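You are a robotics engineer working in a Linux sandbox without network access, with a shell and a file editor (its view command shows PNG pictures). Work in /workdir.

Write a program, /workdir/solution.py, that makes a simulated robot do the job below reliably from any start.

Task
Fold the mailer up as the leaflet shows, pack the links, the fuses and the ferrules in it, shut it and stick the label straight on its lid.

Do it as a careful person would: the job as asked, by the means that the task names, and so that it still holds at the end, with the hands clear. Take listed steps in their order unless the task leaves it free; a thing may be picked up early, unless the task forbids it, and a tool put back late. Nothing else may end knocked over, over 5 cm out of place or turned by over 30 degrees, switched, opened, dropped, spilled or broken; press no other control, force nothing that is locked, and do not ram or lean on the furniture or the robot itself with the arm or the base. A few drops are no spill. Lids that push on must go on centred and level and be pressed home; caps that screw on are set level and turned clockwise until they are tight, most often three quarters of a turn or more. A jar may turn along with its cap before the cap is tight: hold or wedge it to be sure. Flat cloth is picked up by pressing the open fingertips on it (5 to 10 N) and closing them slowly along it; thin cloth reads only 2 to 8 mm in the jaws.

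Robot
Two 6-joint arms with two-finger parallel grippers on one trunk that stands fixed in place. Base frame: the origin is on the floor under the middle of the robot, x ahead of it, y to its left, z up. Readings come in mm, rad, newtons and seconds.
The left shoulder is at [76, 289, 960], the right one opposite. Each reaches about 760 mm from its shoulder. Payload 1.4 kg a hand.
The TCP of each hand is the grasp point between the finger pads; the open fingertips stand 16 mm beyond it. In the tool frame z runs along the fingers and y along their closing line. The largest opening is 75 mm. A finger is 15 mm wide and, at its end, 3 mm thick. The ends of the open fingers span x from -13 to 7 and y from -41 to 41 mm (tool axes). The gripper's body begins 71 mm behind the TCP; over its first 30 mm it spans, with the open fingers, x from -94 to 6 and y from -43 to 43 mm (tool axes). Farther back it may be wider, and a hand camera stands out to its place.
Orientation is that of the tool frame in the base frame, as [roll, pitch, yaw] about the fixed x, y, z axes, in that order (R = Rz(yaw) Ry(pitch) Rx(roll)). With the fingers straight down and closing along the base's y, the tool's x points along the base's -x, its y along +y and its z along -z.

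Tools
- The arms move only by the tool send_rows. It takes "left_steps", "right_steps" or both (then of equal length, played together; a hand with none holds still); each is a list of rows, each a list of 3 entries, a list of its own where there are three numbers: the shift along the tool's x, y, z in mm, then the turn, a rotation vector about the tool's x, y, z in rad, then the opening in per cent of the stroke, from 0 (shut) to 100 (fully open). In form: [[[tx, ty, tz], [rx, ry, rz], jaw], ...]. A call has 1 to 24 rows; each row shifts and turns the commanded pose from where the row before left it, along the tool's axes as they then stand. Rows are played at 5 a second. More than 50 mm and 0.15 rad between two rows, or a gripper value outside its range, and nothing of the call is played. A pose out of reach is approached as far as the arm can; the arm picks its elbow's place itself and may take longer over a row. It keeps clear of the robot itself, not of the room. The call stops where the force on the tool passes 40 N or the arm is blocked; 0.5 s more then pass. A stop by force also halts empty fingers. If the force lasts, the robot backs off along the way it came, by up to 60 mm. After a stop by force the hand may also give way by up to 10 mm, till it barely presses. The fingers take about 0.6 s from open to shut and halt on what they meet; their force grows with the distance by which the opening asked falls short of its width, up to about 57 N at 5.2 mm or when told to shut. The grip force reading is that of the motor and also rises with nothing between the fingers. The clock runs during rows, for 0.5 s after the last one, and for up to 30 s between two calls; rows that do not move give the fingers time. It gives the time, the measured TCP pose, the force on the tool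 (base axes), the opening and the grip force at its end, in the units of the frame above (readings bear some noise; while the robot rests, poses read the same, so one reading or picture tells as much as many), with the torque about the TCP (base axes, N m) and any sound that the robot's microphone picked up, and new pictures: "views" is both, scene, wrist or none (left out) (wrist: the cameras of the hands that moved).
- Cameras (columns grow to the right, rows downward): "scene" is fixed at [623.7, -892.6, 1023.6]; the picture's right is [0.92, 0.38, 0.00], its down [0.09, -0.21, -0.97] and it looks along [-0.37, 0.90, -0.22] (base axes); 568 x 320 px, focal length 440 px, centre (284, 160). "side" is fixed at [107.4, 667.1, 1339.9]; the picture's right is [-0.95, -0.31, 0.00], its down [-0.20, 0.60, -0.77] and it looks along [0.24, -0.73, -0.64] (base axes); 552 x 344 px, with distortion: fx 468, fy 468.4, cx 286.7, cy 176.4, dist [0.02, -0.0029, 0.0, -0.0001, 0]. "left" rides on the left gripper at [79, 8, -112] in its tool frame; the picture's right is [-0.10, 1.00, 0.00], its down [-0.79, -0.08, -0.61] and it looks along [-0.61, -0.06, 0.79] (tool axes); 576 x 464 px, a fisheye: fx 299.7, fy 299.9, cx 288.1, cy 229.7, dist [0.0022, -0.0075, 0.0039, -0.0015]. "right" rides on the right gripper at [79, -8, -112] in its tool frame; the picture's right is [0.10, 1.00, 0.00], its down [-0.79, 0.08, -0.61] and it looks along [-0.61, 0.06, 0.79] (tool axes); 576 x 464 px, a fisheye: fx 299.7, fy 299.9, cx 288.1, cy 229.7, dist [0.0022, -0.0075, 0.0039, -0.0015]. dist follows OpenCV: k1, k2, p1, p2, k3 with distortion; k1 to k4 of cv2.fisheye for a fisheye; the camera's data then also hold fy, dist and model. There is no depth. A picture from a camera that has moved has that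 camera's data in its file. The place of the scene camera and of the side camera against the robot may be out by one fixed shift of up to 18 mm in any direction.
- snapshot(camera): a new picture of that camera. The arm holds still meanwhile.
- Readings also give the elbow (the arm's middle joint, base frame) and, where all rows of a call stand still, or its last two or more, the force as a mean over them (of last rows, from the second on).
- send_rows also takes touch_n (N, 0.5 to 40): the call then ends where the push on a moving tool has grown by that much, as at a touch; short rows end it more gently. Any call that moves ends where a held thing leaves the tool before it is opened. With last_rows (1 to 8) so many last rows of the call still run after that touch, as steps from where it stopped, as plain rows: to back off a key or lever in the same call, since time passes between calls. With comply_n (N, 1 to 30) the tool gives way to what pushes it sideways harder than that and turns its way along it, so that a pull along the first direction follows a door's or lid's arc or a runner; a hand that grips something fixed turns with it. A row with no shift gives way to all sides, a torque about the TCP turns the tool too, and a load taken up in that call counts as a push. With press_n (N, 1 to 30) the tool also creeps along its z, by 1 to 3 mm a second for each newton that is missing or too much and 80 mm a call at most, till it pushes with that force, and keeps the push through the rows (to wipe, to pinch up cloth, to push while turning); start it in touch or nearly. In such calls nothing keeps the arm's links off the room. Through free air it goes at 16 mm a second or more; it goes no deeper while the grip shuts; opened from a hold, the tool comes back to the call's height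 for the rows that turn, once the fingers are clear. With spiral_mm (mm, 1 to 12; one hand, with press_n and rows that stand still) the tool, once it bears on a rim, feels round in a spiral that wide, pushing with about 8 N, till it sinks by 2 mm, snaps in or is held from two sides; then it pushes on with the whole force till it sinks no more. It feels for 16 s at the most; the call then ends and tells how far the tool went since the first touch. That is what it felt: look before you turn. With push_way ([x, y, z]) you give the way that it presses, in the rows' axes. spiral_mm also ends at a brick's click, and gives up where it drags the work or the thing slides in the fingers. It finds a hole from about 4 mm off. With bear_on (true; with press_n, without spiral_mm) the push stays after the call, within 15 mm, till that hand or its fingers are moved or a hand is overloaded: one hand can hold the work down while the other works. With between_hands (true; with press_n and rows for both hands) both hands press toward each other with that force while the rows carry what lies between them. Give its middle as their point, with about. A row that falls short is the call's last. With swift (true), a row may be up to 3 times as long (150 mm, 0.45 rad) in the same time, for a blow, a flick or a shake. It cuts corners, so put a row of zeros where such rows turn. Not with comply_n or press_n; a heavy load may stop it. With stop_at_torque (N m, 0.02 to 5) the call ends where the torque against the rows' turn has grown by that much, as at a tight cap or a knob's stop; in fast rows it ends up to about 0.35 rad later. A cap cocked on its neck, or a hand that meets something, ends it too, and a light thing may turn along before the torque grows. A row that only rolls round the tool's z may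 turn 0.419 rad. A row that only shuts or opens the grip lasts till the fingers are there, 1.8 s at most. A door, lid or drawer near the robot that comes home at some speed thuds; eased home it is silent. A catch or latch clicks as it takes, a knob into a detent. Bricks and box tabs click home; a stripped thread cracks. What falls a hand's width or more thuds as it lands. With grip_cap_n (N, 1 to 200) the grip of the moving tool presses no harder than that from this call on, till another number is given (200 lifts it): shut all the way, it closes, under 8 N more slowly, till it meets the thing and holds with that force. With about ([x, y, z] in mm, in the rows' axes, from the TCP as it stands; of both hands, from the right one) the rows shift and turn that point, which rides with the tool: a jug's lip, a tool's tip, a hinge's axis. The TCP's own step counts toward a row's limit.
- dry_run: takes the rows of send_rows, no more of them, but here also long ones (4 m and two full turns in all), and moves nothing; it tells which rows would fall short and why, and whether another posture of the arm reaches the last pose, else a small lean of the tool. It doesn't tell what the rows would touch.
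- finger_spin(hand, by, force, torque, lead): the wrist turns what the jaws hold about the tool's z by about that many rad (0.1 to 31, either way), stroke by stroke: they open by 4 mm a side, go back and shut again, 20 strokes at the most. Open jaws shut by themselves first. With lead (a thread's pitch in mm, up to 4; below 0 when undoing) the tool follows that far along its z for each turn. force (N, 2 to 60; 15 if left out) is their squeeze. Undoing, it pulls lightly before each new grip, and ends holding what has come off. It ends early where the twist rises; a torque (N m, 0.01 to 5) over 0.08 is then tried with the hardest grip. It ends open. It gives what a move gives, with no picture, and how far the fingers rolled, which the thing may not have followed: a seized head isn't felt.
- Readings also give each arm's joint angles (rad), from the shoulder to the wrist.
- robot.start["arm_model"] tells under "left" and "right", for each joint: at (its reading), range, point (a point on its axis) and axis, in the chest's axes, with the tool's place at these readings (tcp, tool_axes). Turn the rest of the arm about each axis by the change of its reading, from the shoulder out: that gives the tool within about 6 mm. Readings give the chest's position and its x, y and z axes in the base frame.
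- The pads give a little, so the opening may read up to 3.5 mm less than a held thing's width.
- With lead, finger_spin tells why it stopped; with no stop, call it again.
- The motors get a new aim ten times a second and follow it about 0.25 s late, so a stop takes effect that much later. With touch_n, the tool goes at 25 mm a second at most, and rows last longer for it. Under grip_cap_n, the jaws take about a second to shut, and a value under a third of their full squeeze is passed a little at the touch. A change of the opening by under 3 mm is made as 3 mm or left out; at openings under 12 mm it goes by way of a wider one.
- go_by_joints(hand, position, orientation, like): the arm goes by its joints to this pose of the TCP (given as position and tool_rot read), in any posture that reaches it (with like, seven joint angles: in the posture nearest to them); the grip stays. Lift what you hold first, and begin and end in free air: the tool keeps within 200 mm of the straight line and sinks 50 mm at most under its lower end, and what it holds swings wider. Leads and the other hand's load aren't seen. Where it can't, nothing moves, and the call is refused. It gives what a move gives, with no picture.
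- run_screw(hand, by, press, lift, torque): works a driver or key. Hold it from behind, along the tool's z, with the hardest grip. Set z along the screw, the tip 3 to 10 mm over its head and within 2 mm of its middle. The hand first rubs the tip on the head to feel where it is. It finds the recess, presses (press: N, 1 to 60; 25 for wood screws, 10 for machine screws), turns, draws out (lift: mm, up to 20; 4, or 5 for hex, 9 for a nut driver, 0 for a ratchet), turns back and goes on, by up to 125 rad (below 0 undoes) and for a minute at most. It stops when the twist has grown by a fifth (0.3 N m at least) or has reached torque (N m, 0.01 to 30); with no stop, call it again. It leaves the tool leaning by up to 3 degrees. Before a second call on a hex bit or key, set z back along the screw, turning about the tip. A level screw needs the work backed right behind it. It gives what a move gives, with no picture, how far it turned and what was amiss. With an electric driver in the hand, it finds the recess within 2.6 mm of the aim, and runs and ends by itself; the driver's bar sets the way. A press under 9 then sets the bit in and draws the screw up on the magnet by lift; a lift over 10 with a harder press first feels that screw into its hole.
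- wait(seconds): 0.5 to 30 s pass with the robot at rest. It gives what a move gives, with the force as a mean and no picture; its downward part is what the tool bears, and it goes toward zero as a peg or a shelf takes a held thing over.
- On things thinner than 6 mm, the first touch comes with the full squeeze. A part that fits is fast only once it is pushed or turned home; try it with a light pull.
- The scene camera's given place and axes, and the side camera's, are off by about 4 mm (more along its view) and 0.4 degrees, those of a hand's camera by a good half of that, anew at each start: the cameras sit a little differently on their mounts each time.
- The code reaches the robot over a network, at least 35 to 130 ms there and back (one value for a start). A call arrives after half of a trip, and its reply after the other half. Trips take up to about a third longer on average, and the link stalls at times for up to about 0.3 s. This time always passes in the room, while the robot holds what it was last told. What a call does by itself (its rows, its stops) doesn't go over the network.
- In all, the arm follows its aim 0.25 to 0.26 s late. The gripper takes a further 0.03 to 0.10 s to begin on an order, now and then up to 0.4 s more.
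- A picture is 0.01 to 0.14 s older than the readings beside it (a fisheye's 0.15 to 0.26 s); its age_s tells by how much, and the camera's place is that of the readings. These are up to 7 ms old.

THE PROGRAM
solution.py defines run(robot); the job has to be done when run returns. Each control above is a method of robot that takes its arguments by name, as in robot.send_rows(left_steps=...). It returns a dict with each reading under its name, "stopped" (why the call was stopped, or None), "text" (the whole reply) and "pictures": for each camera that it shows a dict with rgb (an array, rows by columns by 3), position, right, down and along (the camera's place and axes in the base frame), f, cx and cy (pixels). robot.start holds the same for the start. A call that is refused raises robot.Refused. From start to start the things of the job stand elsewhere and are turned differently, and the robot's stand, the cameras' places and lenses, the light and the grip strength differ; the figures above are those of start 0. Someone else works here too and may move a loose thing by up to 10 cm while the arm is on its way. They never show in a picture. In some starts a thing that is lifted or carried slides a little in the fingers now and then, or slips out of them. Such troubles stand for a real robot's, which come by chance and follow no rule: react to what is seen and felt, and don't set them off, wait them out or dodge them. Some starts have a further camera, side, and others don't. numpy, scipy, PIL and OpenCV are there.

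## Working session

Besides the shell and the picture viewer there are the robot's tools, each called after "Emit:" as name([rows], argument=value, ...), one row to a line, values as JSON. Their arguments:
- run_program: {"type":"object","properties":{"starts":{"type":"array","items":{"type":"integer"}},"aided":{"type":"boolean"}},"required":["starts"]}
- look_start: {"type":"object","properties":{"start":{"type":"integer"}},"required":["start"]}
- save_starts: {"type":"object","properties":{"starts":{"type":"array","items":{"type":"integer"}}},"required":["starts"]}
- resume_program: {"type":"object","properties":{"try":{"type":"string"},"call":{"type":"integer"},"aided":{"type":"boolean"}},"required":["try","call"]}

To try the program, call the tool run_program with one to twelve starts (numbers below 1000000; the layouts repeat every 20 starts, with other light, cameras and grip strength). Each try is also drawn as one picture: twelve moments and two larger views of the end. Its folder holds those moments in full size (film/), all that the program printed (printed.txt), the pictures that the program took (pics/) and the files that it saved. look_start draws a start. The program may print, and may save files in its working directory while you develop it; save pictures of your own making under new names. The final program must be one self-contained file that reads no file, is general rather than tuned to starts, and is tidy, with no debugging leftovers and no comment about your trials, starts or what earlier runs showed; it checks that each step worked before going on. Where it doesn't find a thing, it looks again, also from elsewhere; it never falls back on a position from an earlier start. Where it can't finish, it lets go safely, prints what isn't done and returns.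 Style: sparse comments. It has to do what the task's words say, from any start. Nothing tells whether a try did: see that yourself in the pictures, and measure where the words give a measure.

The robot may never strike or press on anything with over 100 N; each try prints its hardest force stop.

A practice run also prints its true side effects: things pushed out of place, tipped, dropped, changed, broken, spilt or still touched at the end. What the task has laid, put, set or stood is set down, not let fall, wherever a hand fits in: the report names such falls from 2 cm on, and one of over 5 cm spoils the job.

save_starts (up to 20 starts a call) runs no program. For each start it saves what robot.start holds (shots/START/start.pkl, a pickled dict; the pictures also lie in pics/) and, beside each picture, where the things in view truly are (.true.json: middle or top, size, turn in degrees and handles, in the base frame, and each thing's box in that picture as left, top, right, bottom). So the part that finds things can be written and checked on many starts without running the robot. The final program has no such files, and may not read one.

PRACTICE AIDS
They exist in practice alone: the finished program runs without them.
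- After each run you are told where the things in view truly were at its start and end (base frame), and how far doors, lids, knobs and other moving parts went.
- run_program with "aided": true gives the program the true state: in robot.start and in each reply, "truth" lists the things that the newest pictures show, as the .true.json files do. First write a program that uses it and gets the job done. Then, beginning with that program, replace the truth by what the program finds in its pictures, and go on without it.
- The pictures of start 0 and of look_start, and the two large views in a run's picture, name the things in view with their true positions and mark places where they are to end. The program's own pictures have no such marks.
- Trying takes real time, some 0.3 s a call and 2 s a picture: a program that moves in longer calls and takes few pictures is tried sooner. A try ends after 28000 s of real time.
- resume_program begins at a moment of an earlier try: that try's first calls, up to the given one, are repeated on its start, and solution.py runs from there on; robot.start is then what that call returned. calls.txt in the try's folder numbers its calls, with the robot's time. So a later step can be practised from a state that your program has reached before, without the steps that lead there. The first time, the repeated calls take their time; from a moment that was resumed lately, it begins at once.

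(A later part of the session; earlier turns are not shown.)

```bash
cd /workdir && cat src/e_*.py
```

```text
# ----------------------------------------------------------------- holding

def hold(hand, u, v, back=0, out=40, cam=90, jaw=0, press=20):
    """Presses the card on the table."""
    def at(z, **changes):
        return hand.way((u, v, z), back, out, cam, jaw, **changes)
    hand.approach(at(60), at(22))
    hand.move(at(12), at(0, step=4), at(1, force=(0, 0, -press)))


def let_go(hand, up=60):
    way = hand.aim
    hand.reach(way.but(load=NO_LOAD), way.moved(UP * up))


def rest(hand, z=150):
    return hand.way((-20, 190, z), 10, 30, 120)


def withdraw(hand):
    """From wherever it is, the hand sets down a carton, lets go and backs away."""
    if hand.aim.jaw == 0 and hand.arm.width > 30:
        with suppress(Trouble):
            hand.move(hand.aim.moved(UP * (5 - hand.place(hand.aim)[2]), 5), touch_n=8)
    way = hand.aim.but(load=NO_LOAD, jaw=0 if hand.keeps else min(max(hand.aim.jaw, hand.arm.width + 30), 75), step=15)
    out = way.drawn_back(np.clip((110 - hand.place(way)[2]) * 1.3, 30, 120))
    _, v, z = hand.place(out)
    hand.move(way.but(jaw=hand.aim.jaw), way, way)
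    hand.reach(out, hand.shifted(out, (0, max(215 - v, 0), max(150 - z, 0))), rest(hand))


def grip_front_wall(hand, press=20):
    def at(jaw, **changes):
        return hand.way((-51.5, 32, 51), 0, 48, 90, jaw, **changes)
    hand.approach(hand.way((-50, 130, 140), 5, 40, 100, 44), at(44).drawn_back(50))
    hand.move(at(44, step=10), at(0), at(0), at(0), grip_cap_n=200)
    if hand.arm.width > 6:
        raise Trouble('the front wall is not between the fingers')
    hand.move(at(0, force=(0, 0, -press)))


def free_front_wall(hand):
    way = hand.aim.but(load=NO_LOAD)
    hand.move(way, way.but(jaw=40), way.but(jaw=44))
    hand.reach(hand.aim.drawn_back(60), rest(hand))


def lies_at(job, goal, within=7):
    off = gap(job.box, goal)
    return norm(off[:2]) < within and abs(off[5]) < within / 160


def drag(job, goal):
    """Both hands press on the card, each where it has most room, and slide it to the goal."""
    us, v = ((-85, -30, 30, 85, 158), 102) if abs(job.sight.angles).max() < 7 else ((25,), 180)

    def ways(z, **changes):
        def amiss(way):
            return max(abs(T[0, 3] - 395) for T in (way.T, goal @ inv(job.box) @ way.T))
        return {name: min((hand.way((u, v, z), 0, 14, **changes) for u in us), key=amiss) for name, hand in job.hands.items()}
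    if lies_at(job, goal):
        return
    job.move(together(ways(100), ways(30)), free=True)
    job.look()
    job.move(together(ways(12), ways(0, step=4), ways(1.4, force=(0, 0, -7))))
    for _ in range(3):
        before = job.box
        slides = {name: (job.aim(name), goal @ inv(job.box) @ job.aim(name).T) for name in HANDS}
        shifts = {name: end[:3, 3] - way.T[:3, 3] for name, (way, end) in slides.items()}
        rows = max(map(norm, shifts.values())) / 9
        paths = {}
        for name, (way, end) in slides.items():
            pulling = way.pushing(shifts[name] / max(norm(shifts[name]), 8) * 3.5)
            paths[name] = [pulling, pulling.but(T=end, step=max(norm(shifts[name]), 1) / rows), way.but(T=end)]
        job.move(paths)
        job.sight.put(blend(job.box, goal, 0.9))
        job.look(slid=15)
        if lies_at(job, goal) or norm(gap(before, job.box) * (1, 1, 1, 0, 0, 150)) < 0.5 * norm(list(shifts.values())[0]):
            break
    job.move({name: [job.aim(name).but(load=NO_LOAD), job.aim(name).moved(UP * 70)] for name in HANDS}, free=True)
    job.look()


def slide(hand, goal):
    """Moves the box by the wall that the hand holds."""
    job, load = hand.job, hand.aim.load
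    for _ in range(3):
        if lies_at(job, goal):
            break
        ways = {name: job.aim(name).but(load=NO_LOAD, step=12) for name in HANDS}
        job.move({name: [way, way.but(T=goal @ inv(job.box) @ way.T)] for name, way in ways.items()})
        job.sight.put(goal)
        job.look(slid=15)
    hand.move(hand.aim.but(T=hand.arm.tip(), load=load))


def together(*stages):
    return {name: [stage[name] for stage in stages] for name in HANDS}


# ------------------------------------------------------ front and back wall

def pin(hand, hinge, toward, length, to=60, press=9, follow=0.5, **lean):
    """Raises a flat panel by pushing on its far edge toward its crease."""
    holder, key, r = hand.other, 'out' if toward[1] else 'back', length + 2
    at, held = hand.flap(hinge, toward, **lean), holder.aim

    def arc(a, press, radius=r, n=-1.4, push=1.5, step=7):
        return at(a, radius, n, push, press, step=step, **{key: lean.get(key, 0) + follow * max(a - 8, 0)})
    hand.reach(at(0, r + 12, 30), at(0, r + 12, 14))
    hand.move(at(0, r + 12, 4, step=10), at(0, r + 12, -2.4, step=2.5), at(0, r + 12, -1.4, -6))
    hand.job.move({hand.name: [at(0, r + 1, -1.4, -5.5, 3, step=2.5)] + [at(0, r, -1.4, -5.5, press * f) for f in (0.6, 0.8, 1)],
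                   holder.name: [held] * 4 + [held.pushing(hand.vector(np.r_[toward, 0]) * 3.5)]})
    rising = zip(np.linspace(10, to, 4)[1:], (press, press * 0.8, press * 0.6))
    hand.move(arc(0, press, push=0), arc(10, press, step=5), *[arc(a, p) for a, p in rising])
    hand.job.move({hand.name: [arc(to, 0), arc(to, 0, length + 25, 10, 0, 10)], holder.name: [held]})


def hold_side(hand):
    if not hand.aim.load.any():
        hold(hand, -5, 155, out=41, jaw=68, press=30)


def take_ear(hand):
    """Raises the back ear and takes it as a handle."""
    job, holder, ear = hand.job, hand.other, hand.name + ' back ear'
    if job.angles[ear] < 15:
        job.move({hand.name: [hand.way((84, 141, 90), 4, 2)], holder.name: [holder.way((88, 30, 90), 10, 40, 150)]}, free=True)
        hold(holder, 88, 30, 10, 40, 150)
        for _ in range(3):
            pin(hand, (84, 79.9), (0, 1), 47, to=50, back=4, out=2)
            job.look({ear: 22})
            if job.angles[ear] > 14:
                break
        let_go(holder)
        job.need(ear, 14)
    if job.angles['front wall'] < 12:
        hold(holder, -73, 60, -5, 36, 102, press=18)
    else:
        hold_side(holder)
    at = hand.flap((92, 79.9), (0, 1), out=45, back=-24, step=8, jaw=40, pad=1)
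    hand.reach(at(0, 62, 45, step=20), at(0, 62, 20))
    hand.move(at(0, 60, 3), at(0, 44, 2, step=5))
    hand.move(*[at(a, r, -1.4, 1.5) for a, r in ((14, 41), (30, 37), (45, 32), (45, 26))],
              at(45, 26, -1.4, jaw=3), *[at(45, 26, jaw=0)] * 3, grip_cap_n=35)
    return hand.aim.but(T=hand.arm.tip())


def crease_walls(hand):
    """By the ear the card is tipped up round the front crease, and then the back wall round its own."""
    job, holder = hand.job, hand.other
    grip = take_ear(hand)

    def lifted(u, a, push=0.0):
        return hand.turned(grip, (u, 0, 0), (0, -1, 0), a).but(step=12).pushing(hand.vector(forth(a)) * push)
    if job.angles['front wall'] < 12:
        hand.move(*[lifted(-51.5, a, 1.5) for a in (15, 30, 45, 57)])
        job.wait(6)
        hand.move(lifted(-51.5, 42, 0.5), lifted(-51.5, 28))
        holder.move(holder.aim.but(load=NO_LOAD), holder.shifted(holder.aim, (-10, 25, 50)))
        job.move({hand.name: [lifted(-51.5, 14), grip], holder.name: [holder.way((-60, 140, 80), 0, 45, 95)]})
        job.look({'front wall': 26, hand.name + ' back ear': 42})
        hold_side(holder)
    hand.move(*[lifted(51.5, a, 0.5) for a in (15, 30, 45, 65)])
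    job.wait(5)
    down = lifted(51.5, 27)
    hand.move(lifted(51.5, 42, 0.5), down, down.but(jaw=30))
    hand.reach(hand.aim.drawn_back(50), hand.way((120, 185, 150), 20, 55))
    job.look({'back wall': 28, hand.name + ' back ear': 24})


def overfold(hand, at, end):
    """Card springs far back, so a wall is pressed well past upright and kept there a while."""
    hand.move(*[at(a, step=8).pushing(hand.vector((-0.2 * end, 0, -1)) * press) for a, press in ((146, 8.5), (154, 14))])
    hand.job.wait(8)


def raise_back_wall(hand):
    job = hand.job
    hold_side(hand.other)
    flap = hand.flap((51.5, 0), (1, 0), along=48, step=15)

    def at(a, r=57, out=45, push=0, **changes):
        return flap(a, r, -4, push, out=out, back=np.interp(a, (35, 80, 115, 140), (30, 0, 0, -16)), **changes)
    start = job.need('back wall', 15)
    arc = ((45, 183, 64, 1), (65, 174, 64, 1), (80, 155, 60, 1), (100, 130, 50, 1.5), (120, 108, 45, 1.8))
    hand.reach(at(start + 12, 190, 58, along=125), at(start - 14, 188, 62, along=108))
    hand.move(at(start - 14, 188, 64), at(start, 187, 64, 0.5), *[at(*stage) for stage in arc if stage[0] > start + 5],
              at(130, 80, 45, 2.5, step=8), at(140, 57, 45, 3.6, step=8))
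    overfold(hand, at, 1)
    hand.move(at(136, 62), at(118, 100, 50), at(98, 135, 60), at(74, 140, 60))
    hand.reach(at(66, 140, 60, along=160), rest(hand))
    let_go(hand.other)
    hand.other.reach(rest(hand.other))
    job.look({'back wall': 88, 'left back ear': -20, 'right back ear': -20})
    job.need('back wall', 75)


def raise_front_wall(hand):
    """The finger's face takes the wall's raised edge and carries it round."""
    job = hand.job
    hold_side(hand.other)
    start = job.need('front wall', 8)
    flap = hand.flap((-51.5, -35), (-1, 0), cam=90, step=7)
    deep = min(71 * sind(start), 15)
    half = 2 + 0.156 * deep

    def on_edge(a, push=2.5, press=4, away=0, **changes):
        back = np.interp(a, (20, 55), (2, 14))
        w = a + back
        r, n = (71 - deep * sind(w) + half * cosd(w), -1.4 - deep * cosd(w) - half * sind(w)) if w < 99 else (71 - deep, -4)
        return flap(a, r + away, n, push, press * np.clip((69 - w) / 60, 0, 1), back=back, out=np.interp(a, (15, 50), (0, 22)), **changes)

    def at(a, push=0, step=10):
        return flap(a, 57, -4, push, along=10, back=8, out=25, step=step)
    first = on_edge(start, 0, 0, 10)
    hand.reach(hand.way((-30, 200, 130), 0, 20, 130), hand.way((-110, 150, 110), 2, 0, 90), first.moved(UP * (30 + deep), 25))
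    hand.move(first.moved(UP * 5, 10), first.but(step=2.5), on_edge(start, 0, 2, 1, step=2.5),
              *[on_edge(a) for a in (start + 1, 35, 50, 70, 90) if a > start], at(100, 2.7), at(118, 2.8), at(140, 3.4))
    overfold(hand, at, -1)
    hand.move(*[at(a) for a in (140, 120, 100, 80, 70)])
    hand.reach(hand.shifted(at(68), (0, 0, 70)), hand.way((-70, 130, 140), 5, 30, 100), rest(hand))
    let_go(hand.other)
    hand.other.reach(rest(hand.other))
    job.look({'front wall': 88, 'left front ear': -15, 'right front ear': -15})
    job.need('front wall', 75)


# ---------------------------------------------------------------- the sides

# Per ear angle: the hand's lean, the way it leans (0 outward, 90 to the front) and its camera's way.
BACK_EAR = ((0, 28, 50, 75, 100, 125, 155), (46, 51, 54, 56, 55, 48, 47), (2, 22, 36, 50, 58, 78, 90),
            (180, 188, 195, 193, 185, 180, 180))
FRONT_EAR = ((0, 30, 60, 90, 125, 155), (45, 45, 45, 45, 45, 45), (26, 13, 6, 3, -2, -5), (90, 90, 88, 86, 85, 85))


def behind_flap(hand, hinge, end, angle, r, z, table, push=0, gap=5, step=9):
    """The fingertip behind a flap that swings about an upright crease at the back (end 1) or front (-1)."""
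    lean, way, cam = (np.interp(angle, table[0], row) for row in table[1:])
    radial, ahead = np.array([-end * sind(angle), cosd(angle), 0]), np.array([-end * cosd(angle), -sind(angle), 0])
    return hand.way(np.r_[hinge, z] + radial * r - ahead * gap, atand(tand(lean) * sind(way)),
                    atand(tand(lean) * cosd(way)), cam, force=ahead * push, step=step)


def fold_ear(hand, end, low):
    """A wall that nothing holds tips over unless its ear is pushed at the very foot."""
    job = hand.job
    name = f"{hand.name} {'back' if end > 0 else 'front'} ear"

    def at(e, r=31, push=0, gap=5):
        z = np.interp(e, (-5, 10, 40, 90), (8, 4, 4, 7)) if low else 15
        way = behind_flap(hand, (51.5 * end, 79.9), end, e, r, z, BACK_EAR if end > 0 else FRONT_EAR, push, gap)
        return way.pushing(-UP * push * low * np.interp(e, (0, 15, 40, 80), (0, 2, 2, 0)))
    arc = ((-12, 36), (0, 36), (20, 36), (40, 35), (60, 33), (80, 31), (100, 30), (120, 30), (138, 30), (152, 30))
    for more in (0, 0.7, 1.4):
        start = job.angles[name]
        if start > 80:
            break
        first = at(start, 38, gap=22 - 0.3 * min(start, 0))
        hand.reach(hand.shifted(first, (0, 50, 65), 25), hand.shifted(first, (0, 32, 20)))
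        hand.move(hand.shifted(first, (0, 0, 4), 8),
                  *[at(e, r, 1 + more, np.interp(e, (0, 90, 150), (5, 2, -2))) for e, r in arc if e > start - 5])
        job.wait(8)
        hand.reach(at(130), at(100), at(75), hand.shifted(at(75), (0, 30, 10)), hand.shifted(at(75), (0, 60, 70)))
        job.look({name: 94})
    job.need(name, 78, 112)


def trim_back_wall(hand, goal=86.5):
    """Short of upright the ear is in the side wall's way, past upright the wing; a touch on the wing sets it."""
    job = hand.job
    at = hand.flap((51.5, 0), (1, 0), out=58, along=112, step=10)
    beyond = {1: 1.5, -1: 1.5}
    for _ in range(4):
        start = job.angles['back wall']
        if abs(start - goal) <= 2.3:
            return
        way = 1 if start < goal else -1
        gap = -8.5 if way > 0 else 22
        near = at(start - 5 * way, 112, gap - 4 * way)
        clear = [hand.shifted(near, (0, 55, 25)), hand.shifted(near, (-50, 80, 45))]
        hand.reach(*clear[::-1])
        hand.move(near, at(goal + beyond[way] * way, 112, gap, 0.3 * way, step=5))
        hand.reach(near, *clear)
        job.look({'back wall': goal})
        beyond[way] += (goal - job.angles['back wall']) * way
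    job.need('back wall', 82, 90)


def across(a):
    return np.array([0, cosd(a), sind(a)])


def on_inner_wall(outer, top, inner, r):
    """A point on the inner wall's back, r from its crease, and the way to push it on."""
    a = outer + top + inner
    return (0, 83.1, 0) + 71.1 * across(outer) + 6.9 * across(outer + top) + r * across(a) - 1.4 * across(a + 90), across(a + 90)


def stand_side(hand):
    """Lifts the inner wall's edge, gets a finger under it and carries it up and in, the outer wall following."""
    job, side = hand.job, hand.name

    def under(outer, top, inner, depth, lean, back, push=1):
        a = max(outer + top + inner, 99 - lean)
        p = on_inner_wall(outer, top, inner, 69)[0] - depth * across(a) - 2 * across(a + 90)
        return hand.way(p, back, lean, force=across(a + 90) * push, step=8)
    hand.reach(hand.way((-25, 239, 90), 0, 2))
    pin(hand, (-25, 159), (0, 1), 69, to=68, press=11, follow=0.35, out=2)
    job.look({side + ' inner wall': 25})
    raised = job.need(side + ' inner wall', 10, 60)
    depth = min(69 * sind(raised), 20)
    first = under(0, 0, raised, depth, 25, 0, 0)
    hand.move(*[hand.shifted(first, (0, v, z), step) for v, z, step in ((25, 30, 20), (12, 3, 10), (10, -1, 3), (1, -1, 3))])
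    hand.move(under(2, 8, raised + 10, depth, 30, 5), under(12, 10, raised + 15, 22, 32, 15), under(30, 10, raised + 12, 25, 35, 25),
              under(55, 8, raised + 8, 27, 35, 30), under(80, 8, raised + 8, 27, 32, 30), under(92, 10, raised + 10, 27, 30, 30))
    job.sight.assume({side + ' wall top': 10}, True)
    job.look({side + ' outer wall': 85, side + ' inner wall': 46})
    job.need(side + ' outer wall', 65)


PALM = (6, 0, -88)
LATCHED = {'front ear': 89.5, 'back ear': 89.5, 'outer wall': 89.6, 'wall top': 92, 'inner wall': 87.5}


def astride(hand, v, z, jaw, down=0, roll=0, pry=0):
    """The fingers on both sides of the side wall, the palm on its rim, the inner fingertip prying outward."""
    way = hand.turned(hand.way((24, v, z), 43, 0, jaw=jaw, step=5), (0, v, 76), (1, 0, 0), roll)
    return way.pushing(hand.vector((0, -1.5 * (down > 0) - pry, -down)), PALM).pushing(hand.vector((0, pry, 0)))


def roll_side(hand):
    """One finger keeps the outer wall upright while the other rolls the inner wall over and down."""
    def one(a, lean, jaw):
        p, ahead = on_inner_wall(92, 12, a - 104, 42)
        return hand.way(p + (9, 0, 0), 39, lean, 180, jaw, -1, ahead * 2.5, 8)

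    def two(a, r, z, u, press=1.5):
        p = (u, 81, 78) + r * across(a) - 1.4 * across(a + 90)
        d = (u, 82, z) - p
        return hand.way(p, 42, atand(-d[2] / d[1]), 180, min(75, norm(d)), -1, across(a + 90) * 2.3 - (0, press, 0), 7)
    hand.move(one(146, 8, 0), *[one(148, 8, jaw) for jaw in (15, 30, 45, 60, 75)], one(160, 28, 75))
    hand.move(two(170, 42, 60, 14), two(185, 43, 58, 16), two(205, 45, 51, 19), two(232, 45, 40, 22), two(248, 45, 33, 23, 2),
              astride(hand, 78.5, 22, 16, 2), astride(hand, 77.5, 19, 16, 7), astride(hand, 77.5, 19, 16, 7))


def latch_side(hand):
    """The tab is pried outward over its narrow slot while the palm's pressure on the rim rises, eases and rises."""
    job = hand.job
    job.heard = ''
    v = hand.local(PALM)[1]
    for pry in (11, 14, 18, 9, 16):
        sweeps = (((16, 7, 7, 0), (16, 22, 8, 0), (16, 22, 10, pry / 2), (16, 22, 12, pry)),
                  ((16, 22, 12, pry), (16, 13, 12, pry), (16, 6, 12, pry), (16, 25, 12, pry), (16, 25, 12, pry / 2)),
                  ((16, 25, 12, pry / 2), (20, 24, 12, 0), (23, 8, 10, 0), (23, 24, 10, 0)))
        for stages in sweeps:
            if 'click' not in job.heard:
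                hand.move(*[astride(hand, v, 17, *step) for a, b in zip(stages, stages[1:]) for step in np.linspace(a, b, 7)])
    hand.move(*[astride(hand, v + 2, 16, 26, 25, 3)] * 6, astride(hand, v, 21, 30), astride(hand, v, 32, 44))
    hand.reach(hand.shifted(astride(hand, 79.7, 32, 44), (-15, 0, 80), 15))
    if 'click' not in job.heard:
        raise Trouble(f'the {hand.name} tab did not click home')
    job.sight.assume({f'{hand.name} {name}': angle for name, angle in LATCHED.items()}, True)


def fold_side(hand, first):
    hand.reach(hand.way((20, 200, 130), 5, 40))
    fold_ear(hand, 1, first)
    fold_ear(hand, -1, False)
    if first:
        trim_back_wall(hand)
    hand.reach(hand.way((-10, 210, 130), 5, 20, 135))
    stand_side(hand)
    roll_side(hand)
    latch_side(hand)
    hand.approach(rest(hand))
```

```bash
cd /workdir && cat src/f_*.py src/g_*.py
```

```text
# ----------------------------------------------------------------- packing

WING_ROOM = 200


def over_box(hand, jaw=60, step=25):
    return hand.way((2, 0, 92), 33, 0, 180, jaw, step=step)


def round_wing(hand, jaw=60):
    return [hand.way((-15, v, 98), 33, 0, 180, jaw) for v in (120, 225)]


def pack(hand, name, floor):
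    """Takes a carton by its long sides and sets it down in the box at the given height."""
    job = hand.job

    def held(up=0, jaw=0, step=25):
        return hand.way((8, 0, floor + 3.5 + up), 33, 0, 180, jaw, step=step)
    grip = inv(job.box @ pose((1, 0, floor + CARTON[2] / 2))) @ held().T

    def around(carton):
        ways = [Way(screw(carton[:3, 3], (0, -1, 0), tilt) @ carton @ flat(0, 0, 0, turn) @ grip, 66)
                for tilt in (0, 0.08, 0.16, 0.24) for turn in (0, math.pi)]
        way = max(ways, key=lambda way: min(hand.arm.joints(way.moved(UP * 85))[1], 0.08))
        if hand.place(way)[1] < WING_ROOM - 25:
            raise Trouble(f'the {name} lie too near the box')
        return way

    def beside(way):
        u, v, _ = hand.place(way)
        return hand.way((min(u, 150), max(v, 225), 98), 33, 0, 180, way.jaw)
    hand.reach(*round_wing(hand), beside(around(job.things[name])))
    pick = around(job.fetch(name, hand, lambda carton: [around(carton).moved(UP * up, 25) for up in (80, 24)]))
    hand.move(pick.but(step=6), pick.but(jaw=52))
    hand.move(*[pick.but(jaw=0)] * 6, grip_cap_n=10)
    if not 40 < hand.arm.width < 50:
        raise Trouble(f'the {name} are not between the fingers')
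    above = hand.aim.moved(UP * 85, 12)
    hand.reach(above, beside(above), *round_wing(hand, 0)[::-1], over_box(hand, 0), carrying=True)
    job.look(strict=False)
    hand.reach(over_box(hand, 0), held(14, step=10), carrying=True)
    hand.move(held(1, step=4), carrying=True)
    hand.move(*[hand.aim.but(jaw=60)] * 3)
    hand.reach(over_box(hand, step=12))


def lies_inside(hand, name):
    """Looks into the box for a carton's colour."""
    hand.approach(over_box(hand))
    view = hand.job.seen[hand.name]
    inside = apply(hand.job.box, grid((-44, 45, 2), (-66, 67, 2), 25))
    return np.sum(tone_at(view, colour_tone(view, name), inside) > 0.6) * 4 > 0.2 * CARTON[0] * PRINTED


# ---------------------------------------------------------------- shutting

LID_HINGE = np.array([51.5, 0, 70.9])
WING = ((0, 30, 60, 90, 120, 158), (52, 55, 58, 62, 65, 68), (-1, 4, 14, 27, 42, 52), (180,) * 6)


def on_lid(lid, r, n=HALF_CARD):
    return LID_HINGE + r * forth(lid) - n * forth(lid + 90)


def on_tuck(lid, tuck, r, n=HALF_CARD):
    return on_lid(lid, 100, 0) + r * forth(lid + tuck) - n * forth(lid + tuck + 90)


def grip_lid(hand):
    def at(jaw, **changes):
        return hand.way(on_lid(hand.job.angles['lid'], 42, 0) + (0, 60, 0), 0, 70, 90, jaw, **changes)
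    hand.approach(hand.way((10, 200, 180), 5, 55, 100, 44), at(44).drawn_back(95))
    hand.move(at(44, step=12), at(0), at(0), at(0), grip_cap_n=200)
    if hand.arm.width > 6:
        raise Trouble('the lid is not between the fingers')
    hand.move(at(0, force=(-1.5, 0, -5)))


def free_lid(hand):
    way = hand.aim.but(load=NO_LOAD)
    hand.move(way, way.but(jaw=40), way.but(jaw=44))
    hand.reach(hand.aim.drawn_back(95), hand.way((-10, 200, 170), 5, 50, 100))


def fold_tuck(hand, top=108):
    """The hand on the lid pushes back as hard as this one pushes on the flap."""
    job, holder = hand.job, hand.other
    held = holder.aim

    def at(k, n=5, push=0):
        p = on_tuck(0, k, np.interp(k, (0, 50), (55, 50)), n) + (0, 12, 0)
        return hand.way(p, np.interp(k, (20, 146), (-5, 22)), 42, 90, force=forth(k + 90) * push, step=10)
    start = job.angles['tuck flap']
    first = at(start, 18)
    hand.reach(hand.way((0, 170, 250), 0, 40, 100), hand.shifted(first, (0, 50, 40)))
    hand.move(first.but(step=12), at(start, 5, 2))
    arc = [at(k, 4, 4.5) for k in np.linspace(start, top, 20)]
    job.move({hand.name: arc, holder.name: [held.pushing(-way.load[:3] * (1, 1, 0)) for way in arc]})
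    job.move({hand.name: [at(top), at(80), at(45)], holder.name: [held]})
    hand.reach(hand.shifted(at(45), (0, 60, 25)))
    job.look({'tuck flap': 57})
    job.need('tuck flap', 40, 80)


def fold_wing(hand):
    job, name = hand.job, hand.name + ' lid wing'

    def at(e, r=38, push=0, gap=5):
        return behind_flap(hand, (51.5, 72), 1, e, r, 108, WING, push, gap)
    for force in (3.8, 5.3, 6.8):
        start = max(job.angles[name] - 15, -5)
        first = at(start, 40, gap=20)
        if start < 45:
            hand.reach(hand.shifted(first, (0, 45, 70), 25))
        hand.reach(hand.shifted(first, (0, 35, 25)))
        hand.move(first, *[at(e, push=np.interp(e, (90, 150), (2.4, force))) for e in np.linspace(start, 158, 9)])
        job.wait(8)
        hand.reach(at(135), at(105), at(75), hand.shifted(at(75), (0, 70, 25)))
        job.look({name: 92})
        if job.angles[name] > 86:
            break
    job.need(name, 83, 104)


def shut_lid(hand):
    """One fingertip on the tuck flap and one on the lid steer the flap in behind the front wall."""
    job = hand.job
    slack = job.angles['tuck flap']

    def between(far, near, force):
        line = far - near
        return hand.way((far + near) / 2 + (0, 10, 3), atand(line[2] / line[0]), 35, 90, norm(line), force=force, step=7)

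    def flap_push(lid, tuck):
        return forth(lid + tuck + 90) * 4.5 * min(1, (tuck - slack) / 60)

    def lead(lid, tuck, jaw, n=HALF_CARD):
        near = on_tuck(lid, tuck, 42, n)
        return between(near - jaw * forth(85), near, flap_push(lid, tuck))

    def pinch(lid, tuck, r):
        return between(on_lid(lid, r), on_tuck(lid, tuck, 42), flap_push(lid, tuck) + forth(lid + 90) * np.interp(lid, (15, 50), (1.3, 3.3)))

    def press(lid, jaw, back, down):
        return between(on_lid(lid, 68), on_lid(lid, 68) + jaw * forth(90 + back), (0, 0, -down))
    hand.approach(*[hand.shifted(lead(job.angles['lid'], slack, 60, 12), shift) for shift in ((-10, 80, 25), (0, 0, 15))])
    start = job.angles['lid']
    first = lead(start, slack, 60, 12)
    hand.move(first, lead(start + 2, 78, 60), lead(start + 6, 92, 54), pinch(15, 95, 80), pinch(24, 96, 76), pinch(33, 98, 72),
              pinch(38, 106, 69), pinch(41, 118, 67), pinch(44, 130, 66), pinch(52, 130, 66), pinch(63, 126, 66))
    hand.move(press(66, 52, 22, 4), press(76, 62, 8, 5), press(88, 62, 0, 8), press(91, 62, 0, 14))
    job.wait(20)
    hand.reach(press(88, 62, 0, 0), hand.shifted(press(88, 62, 0, 0), (0, 0, 70)))
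    job.look({'lid': 91, 'tuck flap': 92})


# --------------------------------------------------------------- the label

LABEL_GRIP = 12.0
LID_TOP = 72.0


def label_way(frame, u, z, back=45, jaw=0, step=6):
    """The fingertips above or below the label's middle line; frame is where the label lies."""
    R = rot((0, math.radians(90 - back), 0)) @ axes((cosd(10), sind(10), 0), (0, 1, 0))
    return Way(frame @ pose((u - LABEL[0] / 2, 0, z), R), jaw, step=step)


def peel_label(hand):
    """The label's end juts out over the feeder; the lower finger tilts it into line with the jaws before they shut."""
    job = hand.job

    def at(frame, u, z, jaw=0, step=5):
        room = [back for back in (45, 41, 37) if hand.arm.joints(label_way(frame, -30, 0, back))[1] > 0.08]
        way = label_way(frame, u, z, max(room, default=33), jaw, step)
        return way.moved(way.T[:3, 1] * jaw / 2, step)
    frame = job.fetch('label', hand, lambda label: [at(label, -45, 50, 30, 25), at(label, -31, 3, 28, 15)])
    hand.reach(at(frame, -18, -10, 28))
    hand.move(at(frame, 6, -10, 28), at(frame, 11, 1, 20), at(frame, 17, 9, 14), *[at(frame, 18, 9)] * 4, grip_cap_n=200)
    hand.keeps = True
    hand.move(at(frame, 19, 20), at(frame, 21, 35), at(frame, 22, 60), at(frame, 12, 95, step=12))


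def slanted(goal, a, lift=0):
    """The label tipped up round its far edge."""
    return goal @ pose(UP * lift) @ screw(np.r_[LABEL[0] / 2, 0, 0], (0, 1, 0), math.radians(a))


def label_goal(job):
    return job.box @ pose((1, -20, LID_TOP))


def watch(hand):
    return hand.way((95, 88, 175), -6, 31, 80)


def label_in_hand(hand):
    """The other hand looks by how much the label has turned in the fingers; None where it is not there."""
    job, watcher = hand.job, hand.other
    job.move({hand.name: [label_way(slanted(label_goal(job), 47, 25), LABEL_GRIP, 0, 92, step=14)], watcher.name: [watch(watcher)]}, free=True)
    job.look(strict=False)
    usual = hand.arm.tip() @ inv(label_way(np.eye(4), LABEL_GRIP, 0, 90).T)
    return label_near(job.seen[watcher.name], usual)


def lay_label(hand, turned):
    """The label's far end is set on the lid and held there while the fingers slide out from under the near end."""
    job, helper = hand.job, hand.other
    goal, undo = label_goal(job), flat(0, 0, 0, -turned * (abs(turned) > 0.08))

    def at(a, lift=0, back=45, **changes):
        return label_way(slanted(goal, a, lift) @ undo, LABEL_GRIP, 0, back + a, **changes)

    def on_label(u, z=0, press=0, **changes):
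        return helper.way((u, 24, LID_TOP + z), -14, 35, 90, force=(0, 0, -press), **changes)
    hand.reach(at(47, 14, step=12))
    hand.move(at(45, -1, step=4), at(30), at(15, back=50), at(7, back=52))
    helper.reach(helper.shifted(on_label(27), (10, 60, 60)), on_label(27, 14))
    helper.move(on_label(27, step=4), on_label(27, press=6))
    hand.keeps, job.label_laid = False, True
    opened = at(7, back=52, jaw=12)
    hand.move(opened, hand.shifted(opened, (-25, 0, 0), 4))
    hand.reach(hand.shifted(opened, (-33, 0, 43), 12), rest(hand))
    for u in range(17, -35, -12):
        helper.move(helper.aim.moved(UP * 9, 10), on_label(u, 9, step=10), on_label(u, step=4), *[on_label(u, press=7)] * 2)
    let_go(helper)


def label_on_lid(hand):
    hand.approach(watch(hand))
    return label_near(hand.job.seen[hand.name], label_goal(hand.job))


# ----------------------------------------------------------------- the job

THINGS = (*COLOURS, 'label')
WORK_X = 378


class Job(Rig):
    """The robot together with what it knows of the table."""

    def __init__(self, robot):
        super().__init__(robot)
        self.hands = {name: Hand(self, name) for name in HANDS}
        self.sight = Sight(self.arms.values())
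        self.sight.place[0] = 350
        self.things, self.seen = {}, {}
        self.label_laid = False

    @property
    def box(self):
        return self.sight.box()

    @property
    def angles(self):
        return dict(zip(CREASES, self.sight.angles))

    def need(self, name, low, high=180):
        angle = self.angles[name]
        if not low <= angle <= high:
            raise Trouble(f'the {name} stands at {angle:.0f} degrees')
        return angle

    def views(self, hands=HANDS):
        return [View(self.arms[hand], self.robot.snapshot(camera=hand)['pictures'][hand], self.arms.values()) for hand in hands]

    def keeping_aims(self, fit, *arguments):
        """A fit changes where the hands are thought to be; they are not to move for that."""
        before = {hand: arm.tip() for hand, arm in self.arms.items()}
        result = fit(*arguments)
        for hand, arm in self.arms.items():
            arm.aim = arm.aim.but(T=arm.tip() @ inv(before[hand]) @ arm.aim.T)
        return result

    def look(self, expected=None, slid=6, strict=True, earlier=()):
        before, self.seen = self.box, dict(zip(HANDS, self.views()))
        if self.keeping_aims(self.sight.follow, [*self.seen.values(), *earlier], expected or {}, slid) < 0.05:
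            raise Trouble('lost sight of the mailer')
        if strict and not lies_at(self, before, 4 * slid):
            raise Trouble('the mailer was moved')

    def survey(self):
        """Finds the flat card, and learns the arms' errors from several views of it."""
        sight, seen = self.sight, []
        stands = (((-10, 150, 215), 0, 0, 180), ((10, 125, 125), 35, 0, 180), ((50, 140, 125), 0, 42, 170), ((30, 130, 110), 0, 35, 90))
        room = {name: [hand.way(*stand) for stand in stands] for name, hand in self.hands.items()}
        for k in range(len(stands)):
            self.move({name: [ways[k]] for name, ways in room.items()}, free=True)
            seen += self.views()
            if k == 0:
                sight.shift(seen, 154, 49)
            self.keeping_aims(sight.refine, seen, np.r_[20, 20, 0.1, np.full(len(CREASES), 0.5)])
        sight.settle()
        for name in THINGS:
            found = [(score + unit(view.camera()[:3, 3] - place[:3, 3])[2] / 2, place)
                     for view in seen for place, score in [find_thing(view, name)] if score > CLEAR]
            self.things[name] = max(found, key=lambda pair: pair[0])[1] if found else self.search(name)

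    def spot(self, name, hand, before=None):
        """Where a thing was before, a faint sight of it will do."""
        place, score = find_thing(self.views([hand.name])[0], name, before)
        stayed = name in COLOURS and score > FAINT and before is not None and norm(gap(before, place)[:3]) < 8
        return place if stayed or score > CLEAR else None

    def search(self, name):
        """Looks for a thing from several places above its side of the table."""
        hand = self.hands[LEFT if name == 'label' else RIGHT]
        for x, y in ((370, 300), (450, 260), (400, 400), (310, 220)):
            hand.reach(Way(pose((x, y * SIDE[hand.name], 930), axes((0.1, 0, -1), (-1, 0, 0))), 0))
            place = self.spot(name, hand)
            if place is not None:
                return place
        raise Trouble(f'found no {name}')

    def fetch(self, name, hand, ways):
        """Goes to a thing by stages, and starts over where it is not seen to lie as before."""
        stage = 0
        for _ in range(8):
            before = self.things[name]
            hand.reach(ways(before)[stage])
            place = self.spot(name, hand, before)
            if place is not None and norm(gap(before, place)[:2]) < (16, 8)[stage]:
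                self.things[name] = place
                if stage:
                    return place
                stage = 1
                continue
            hand.reach(ways(before)[0])
            place = self.spot(name, hand, before) if stage else place
            self.things[name], stage = self.search(name) if place is None else place, 0
        raise Trouble(f'could not get to the {name}')

    def recover(self, creases):
        """Frees both hands and finds out, from two heights, how the mailer and the given creases stand."""
        for _ in range(3):
            try:
                for hand in self.hands.values():
                    withdraw(hand)
                self.move({name: [rest(hand, 250)] for name, hand in self.hands.items()}, free=True)
                above = self.views()
                self.move({name: [rest(hand)] for name, hand in self.hands.items()}, free=True)
                return self.look({name: self.angles[name] for name in creases}, 40, False, above)
            except Trouble as trouble:
                print('While backing away:', trouble)

    def attempt(self, step, creases, *arguments):
        for tries_left in (3, 2, 1, 0):
            try:
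                return step(self, *arguments)
            except Trouble as trouble:
                if not tries_left:
                    raise
                print('Trying again:', trouble)
                self.recover(creases)

    def choose_spot(self):
        """How far left to work, so that the card clears the cartons' board and the hand clears the label feeder."""
        def room(y):
            used = np.vstack([apply(on_table(self.near_x(), y, 8), EDGE_AT), apply(on_table(WORK_X, y), [(88, -125, 0), (85, -160, 0), (-5, -275, 0)])])
            board = min((abs(apply(inv(self.things[name]), used)[:, :2]) - (58, 40)).max(1).min() for name in COLOURS)
            return min(board - 10, self.things['label'][1, 3] - y - 332, 0) - 0.05 * abs(y)
        return max(range(-80, 61, 4), key=room)

    def near_x(self):
        return np.clip(self.box[0, 3], 308, 365)


def on_table(x, y, turn=0):
    return flat(x, y, TABLE + HALF_CARD, math.radians(turn))


def set_up_back(job):
    left = job.hands[LEFT]
    if job.angles['back wall'] < 75:
        drag(job, on_table(job.near_x(), job.choose_spot(), 8))
        if job.angles['back wall'] < 15 or job.angles['front wall'] < 12:
            crease_walls(left)
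        raise_back_wall(left)


def set_up_front(job):
    if job.angles['front wall'] < 75:
        drag(job, on_table(WORK_X, job.choose_spot()))
        raise_front_wall(job.hands[LEFT])


def packing_spot(job, name):
    return on_table(385, np.clip(job.things[name][1, 3] + WING_ROOM, 0, 130))


def close_side(job, side):
    hand, y = job.hands[side], job.choose_spot()
    grip_front_wall(hand.other)
    if job.angles[side + ' wall top'] < 80:
        y = y if side == RIGHT else min(y, job.things['label'][1, 3] - 400)
        slide(hand.other, on_table(WORK_X, y, y / 16 * (y * SIDE[side] < 0)))
        fold_side(hand, side == RIGHT)
    if side == LEFT:
        slide(hand.other, packing_spot(job, next(iter(COLOURS))))
    free_front_wall(hand.other)


def bring(job, spot):
    right = job.hands[RIGHT]
    if not lies_at(job, spot, 20):
        right.reach(rest(right))
        grip_front_wall(right)
        slide(right, spot)
        free_front_wall(right)


def put_in(job, name):
    right = job.hands[RIGHT]
    if lies_inside(right, name):
        return
    if right.place(Way(job.things[name], 0))[1] < WING_ROOM - 15 or not lies_at(job, on_table(385, np.clip(job.box[1, 3], 0, 130)), 25):
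        right.reach(round_wing(right)[0])
        bring(job, packing_spot(job, name))
    pack(right, name, HALF_CARD + CARTON[2] * list(COLOURS).index(name))
    if not lies_inside(right, name):
        raise Trouble(f'the {name} are not in the box')


def lid_spot(job):
    return on_table(385, min(0, job.things['label'][1, 3] - 300))


def set_tuck(job):
    left, right = job.hands.values()
    if job.angles['tuck flap'] < 40:
        right.reach(round_wing(right)[0], rest(right))
        bring(job, lid_spot(job))
        grip_lid(left)
        fold_tuck(right)
        right.reach(rest(right))
        free_lid(left)


def set_wing(job, side):
    hand = job.hands[side]
    if job.angles[side + ' lid wing'] < 83:
        bring(job, lid_spot(job))
        grip_front_wall(hand.other)
        fold_wing(hand)
        hand.reach(rest(hand))
        free_front_wall(hand.other)


def shut(job):
    if job.angles['lid'] < 84:
        shut_lid(job.hands[RIGHT])
    job.need('lid', 84)
    job.need('tuck flap', 80)
    job.sight.assume({'lid': 91, 'tuck flap': 88}, True)


def stick_label(job):
    left, right = job.hands.values()
    right.reach(rest(right))
    if not job.label_laid:
        if not left.keeps:
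            peel_label(left)
        turned = label_in_hand(left)
        if turned is None:
            left.keeps = False
            raise Trouble('the label is not in the fingers')
        lay_label(left, turned)
    askew = label_on_lid(right)
    right.reach(rest(right))
    if askew is None:
        job.label_laid = False
        raise Trouble('the label is not on the lid')
    if abs(askew) > 0.16:
        print(f'The label lies {math.degrees(abs(askew)):.0f} degrees askew.')


STEPS = (
    ('raising the back wall', set_up_back, ('back wall', 'front wall', 'left back ear', 'right back ear')),
    ('raising the front wall', set_up_front, ('front wall', 'left front ear', 'right front ear')),
    *((f'closing the {side} side', close_side, [f'{side} {part}' for part in ('front ear', 'back ear', 'outer wall', 'inner wall')], side)
      for side in (RIGHT, LEFT)),
    *((f'packing the {name}', put_in, (), name) for name in COLOURS),
    ('folding the tuck flap', set_tuck, ('tuck flap',)),
    *((f'folding the {side} wing', set_wing, (side + ' lid wing',), side) for side in (RIGHT, LEFT)),
    ('shutting the lid', shut, ('lid', 'tuck flap')),
    ('sticking the label on', stick_label, ()))


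def run(robot):
    job, to_do = Job(robot), list(STEPS)
    try:
        job.survey()
        while to_do:
            job.attempt(*to_do[0][1:])
            to_do.pop(0)
        print('The mailer is folded, packed, shut and labelled.')
    except (Trouble, robot.Refused, ValueError) as trouble:
        print(f'Gave up: {trouble}. Not done:', ', '.join(step[0] for step in to_do))
        for hand in job.hands.values():
            hand.keeps = False
            with suppress(Trouble, robot.Refused):
                withdraw(hand)
```

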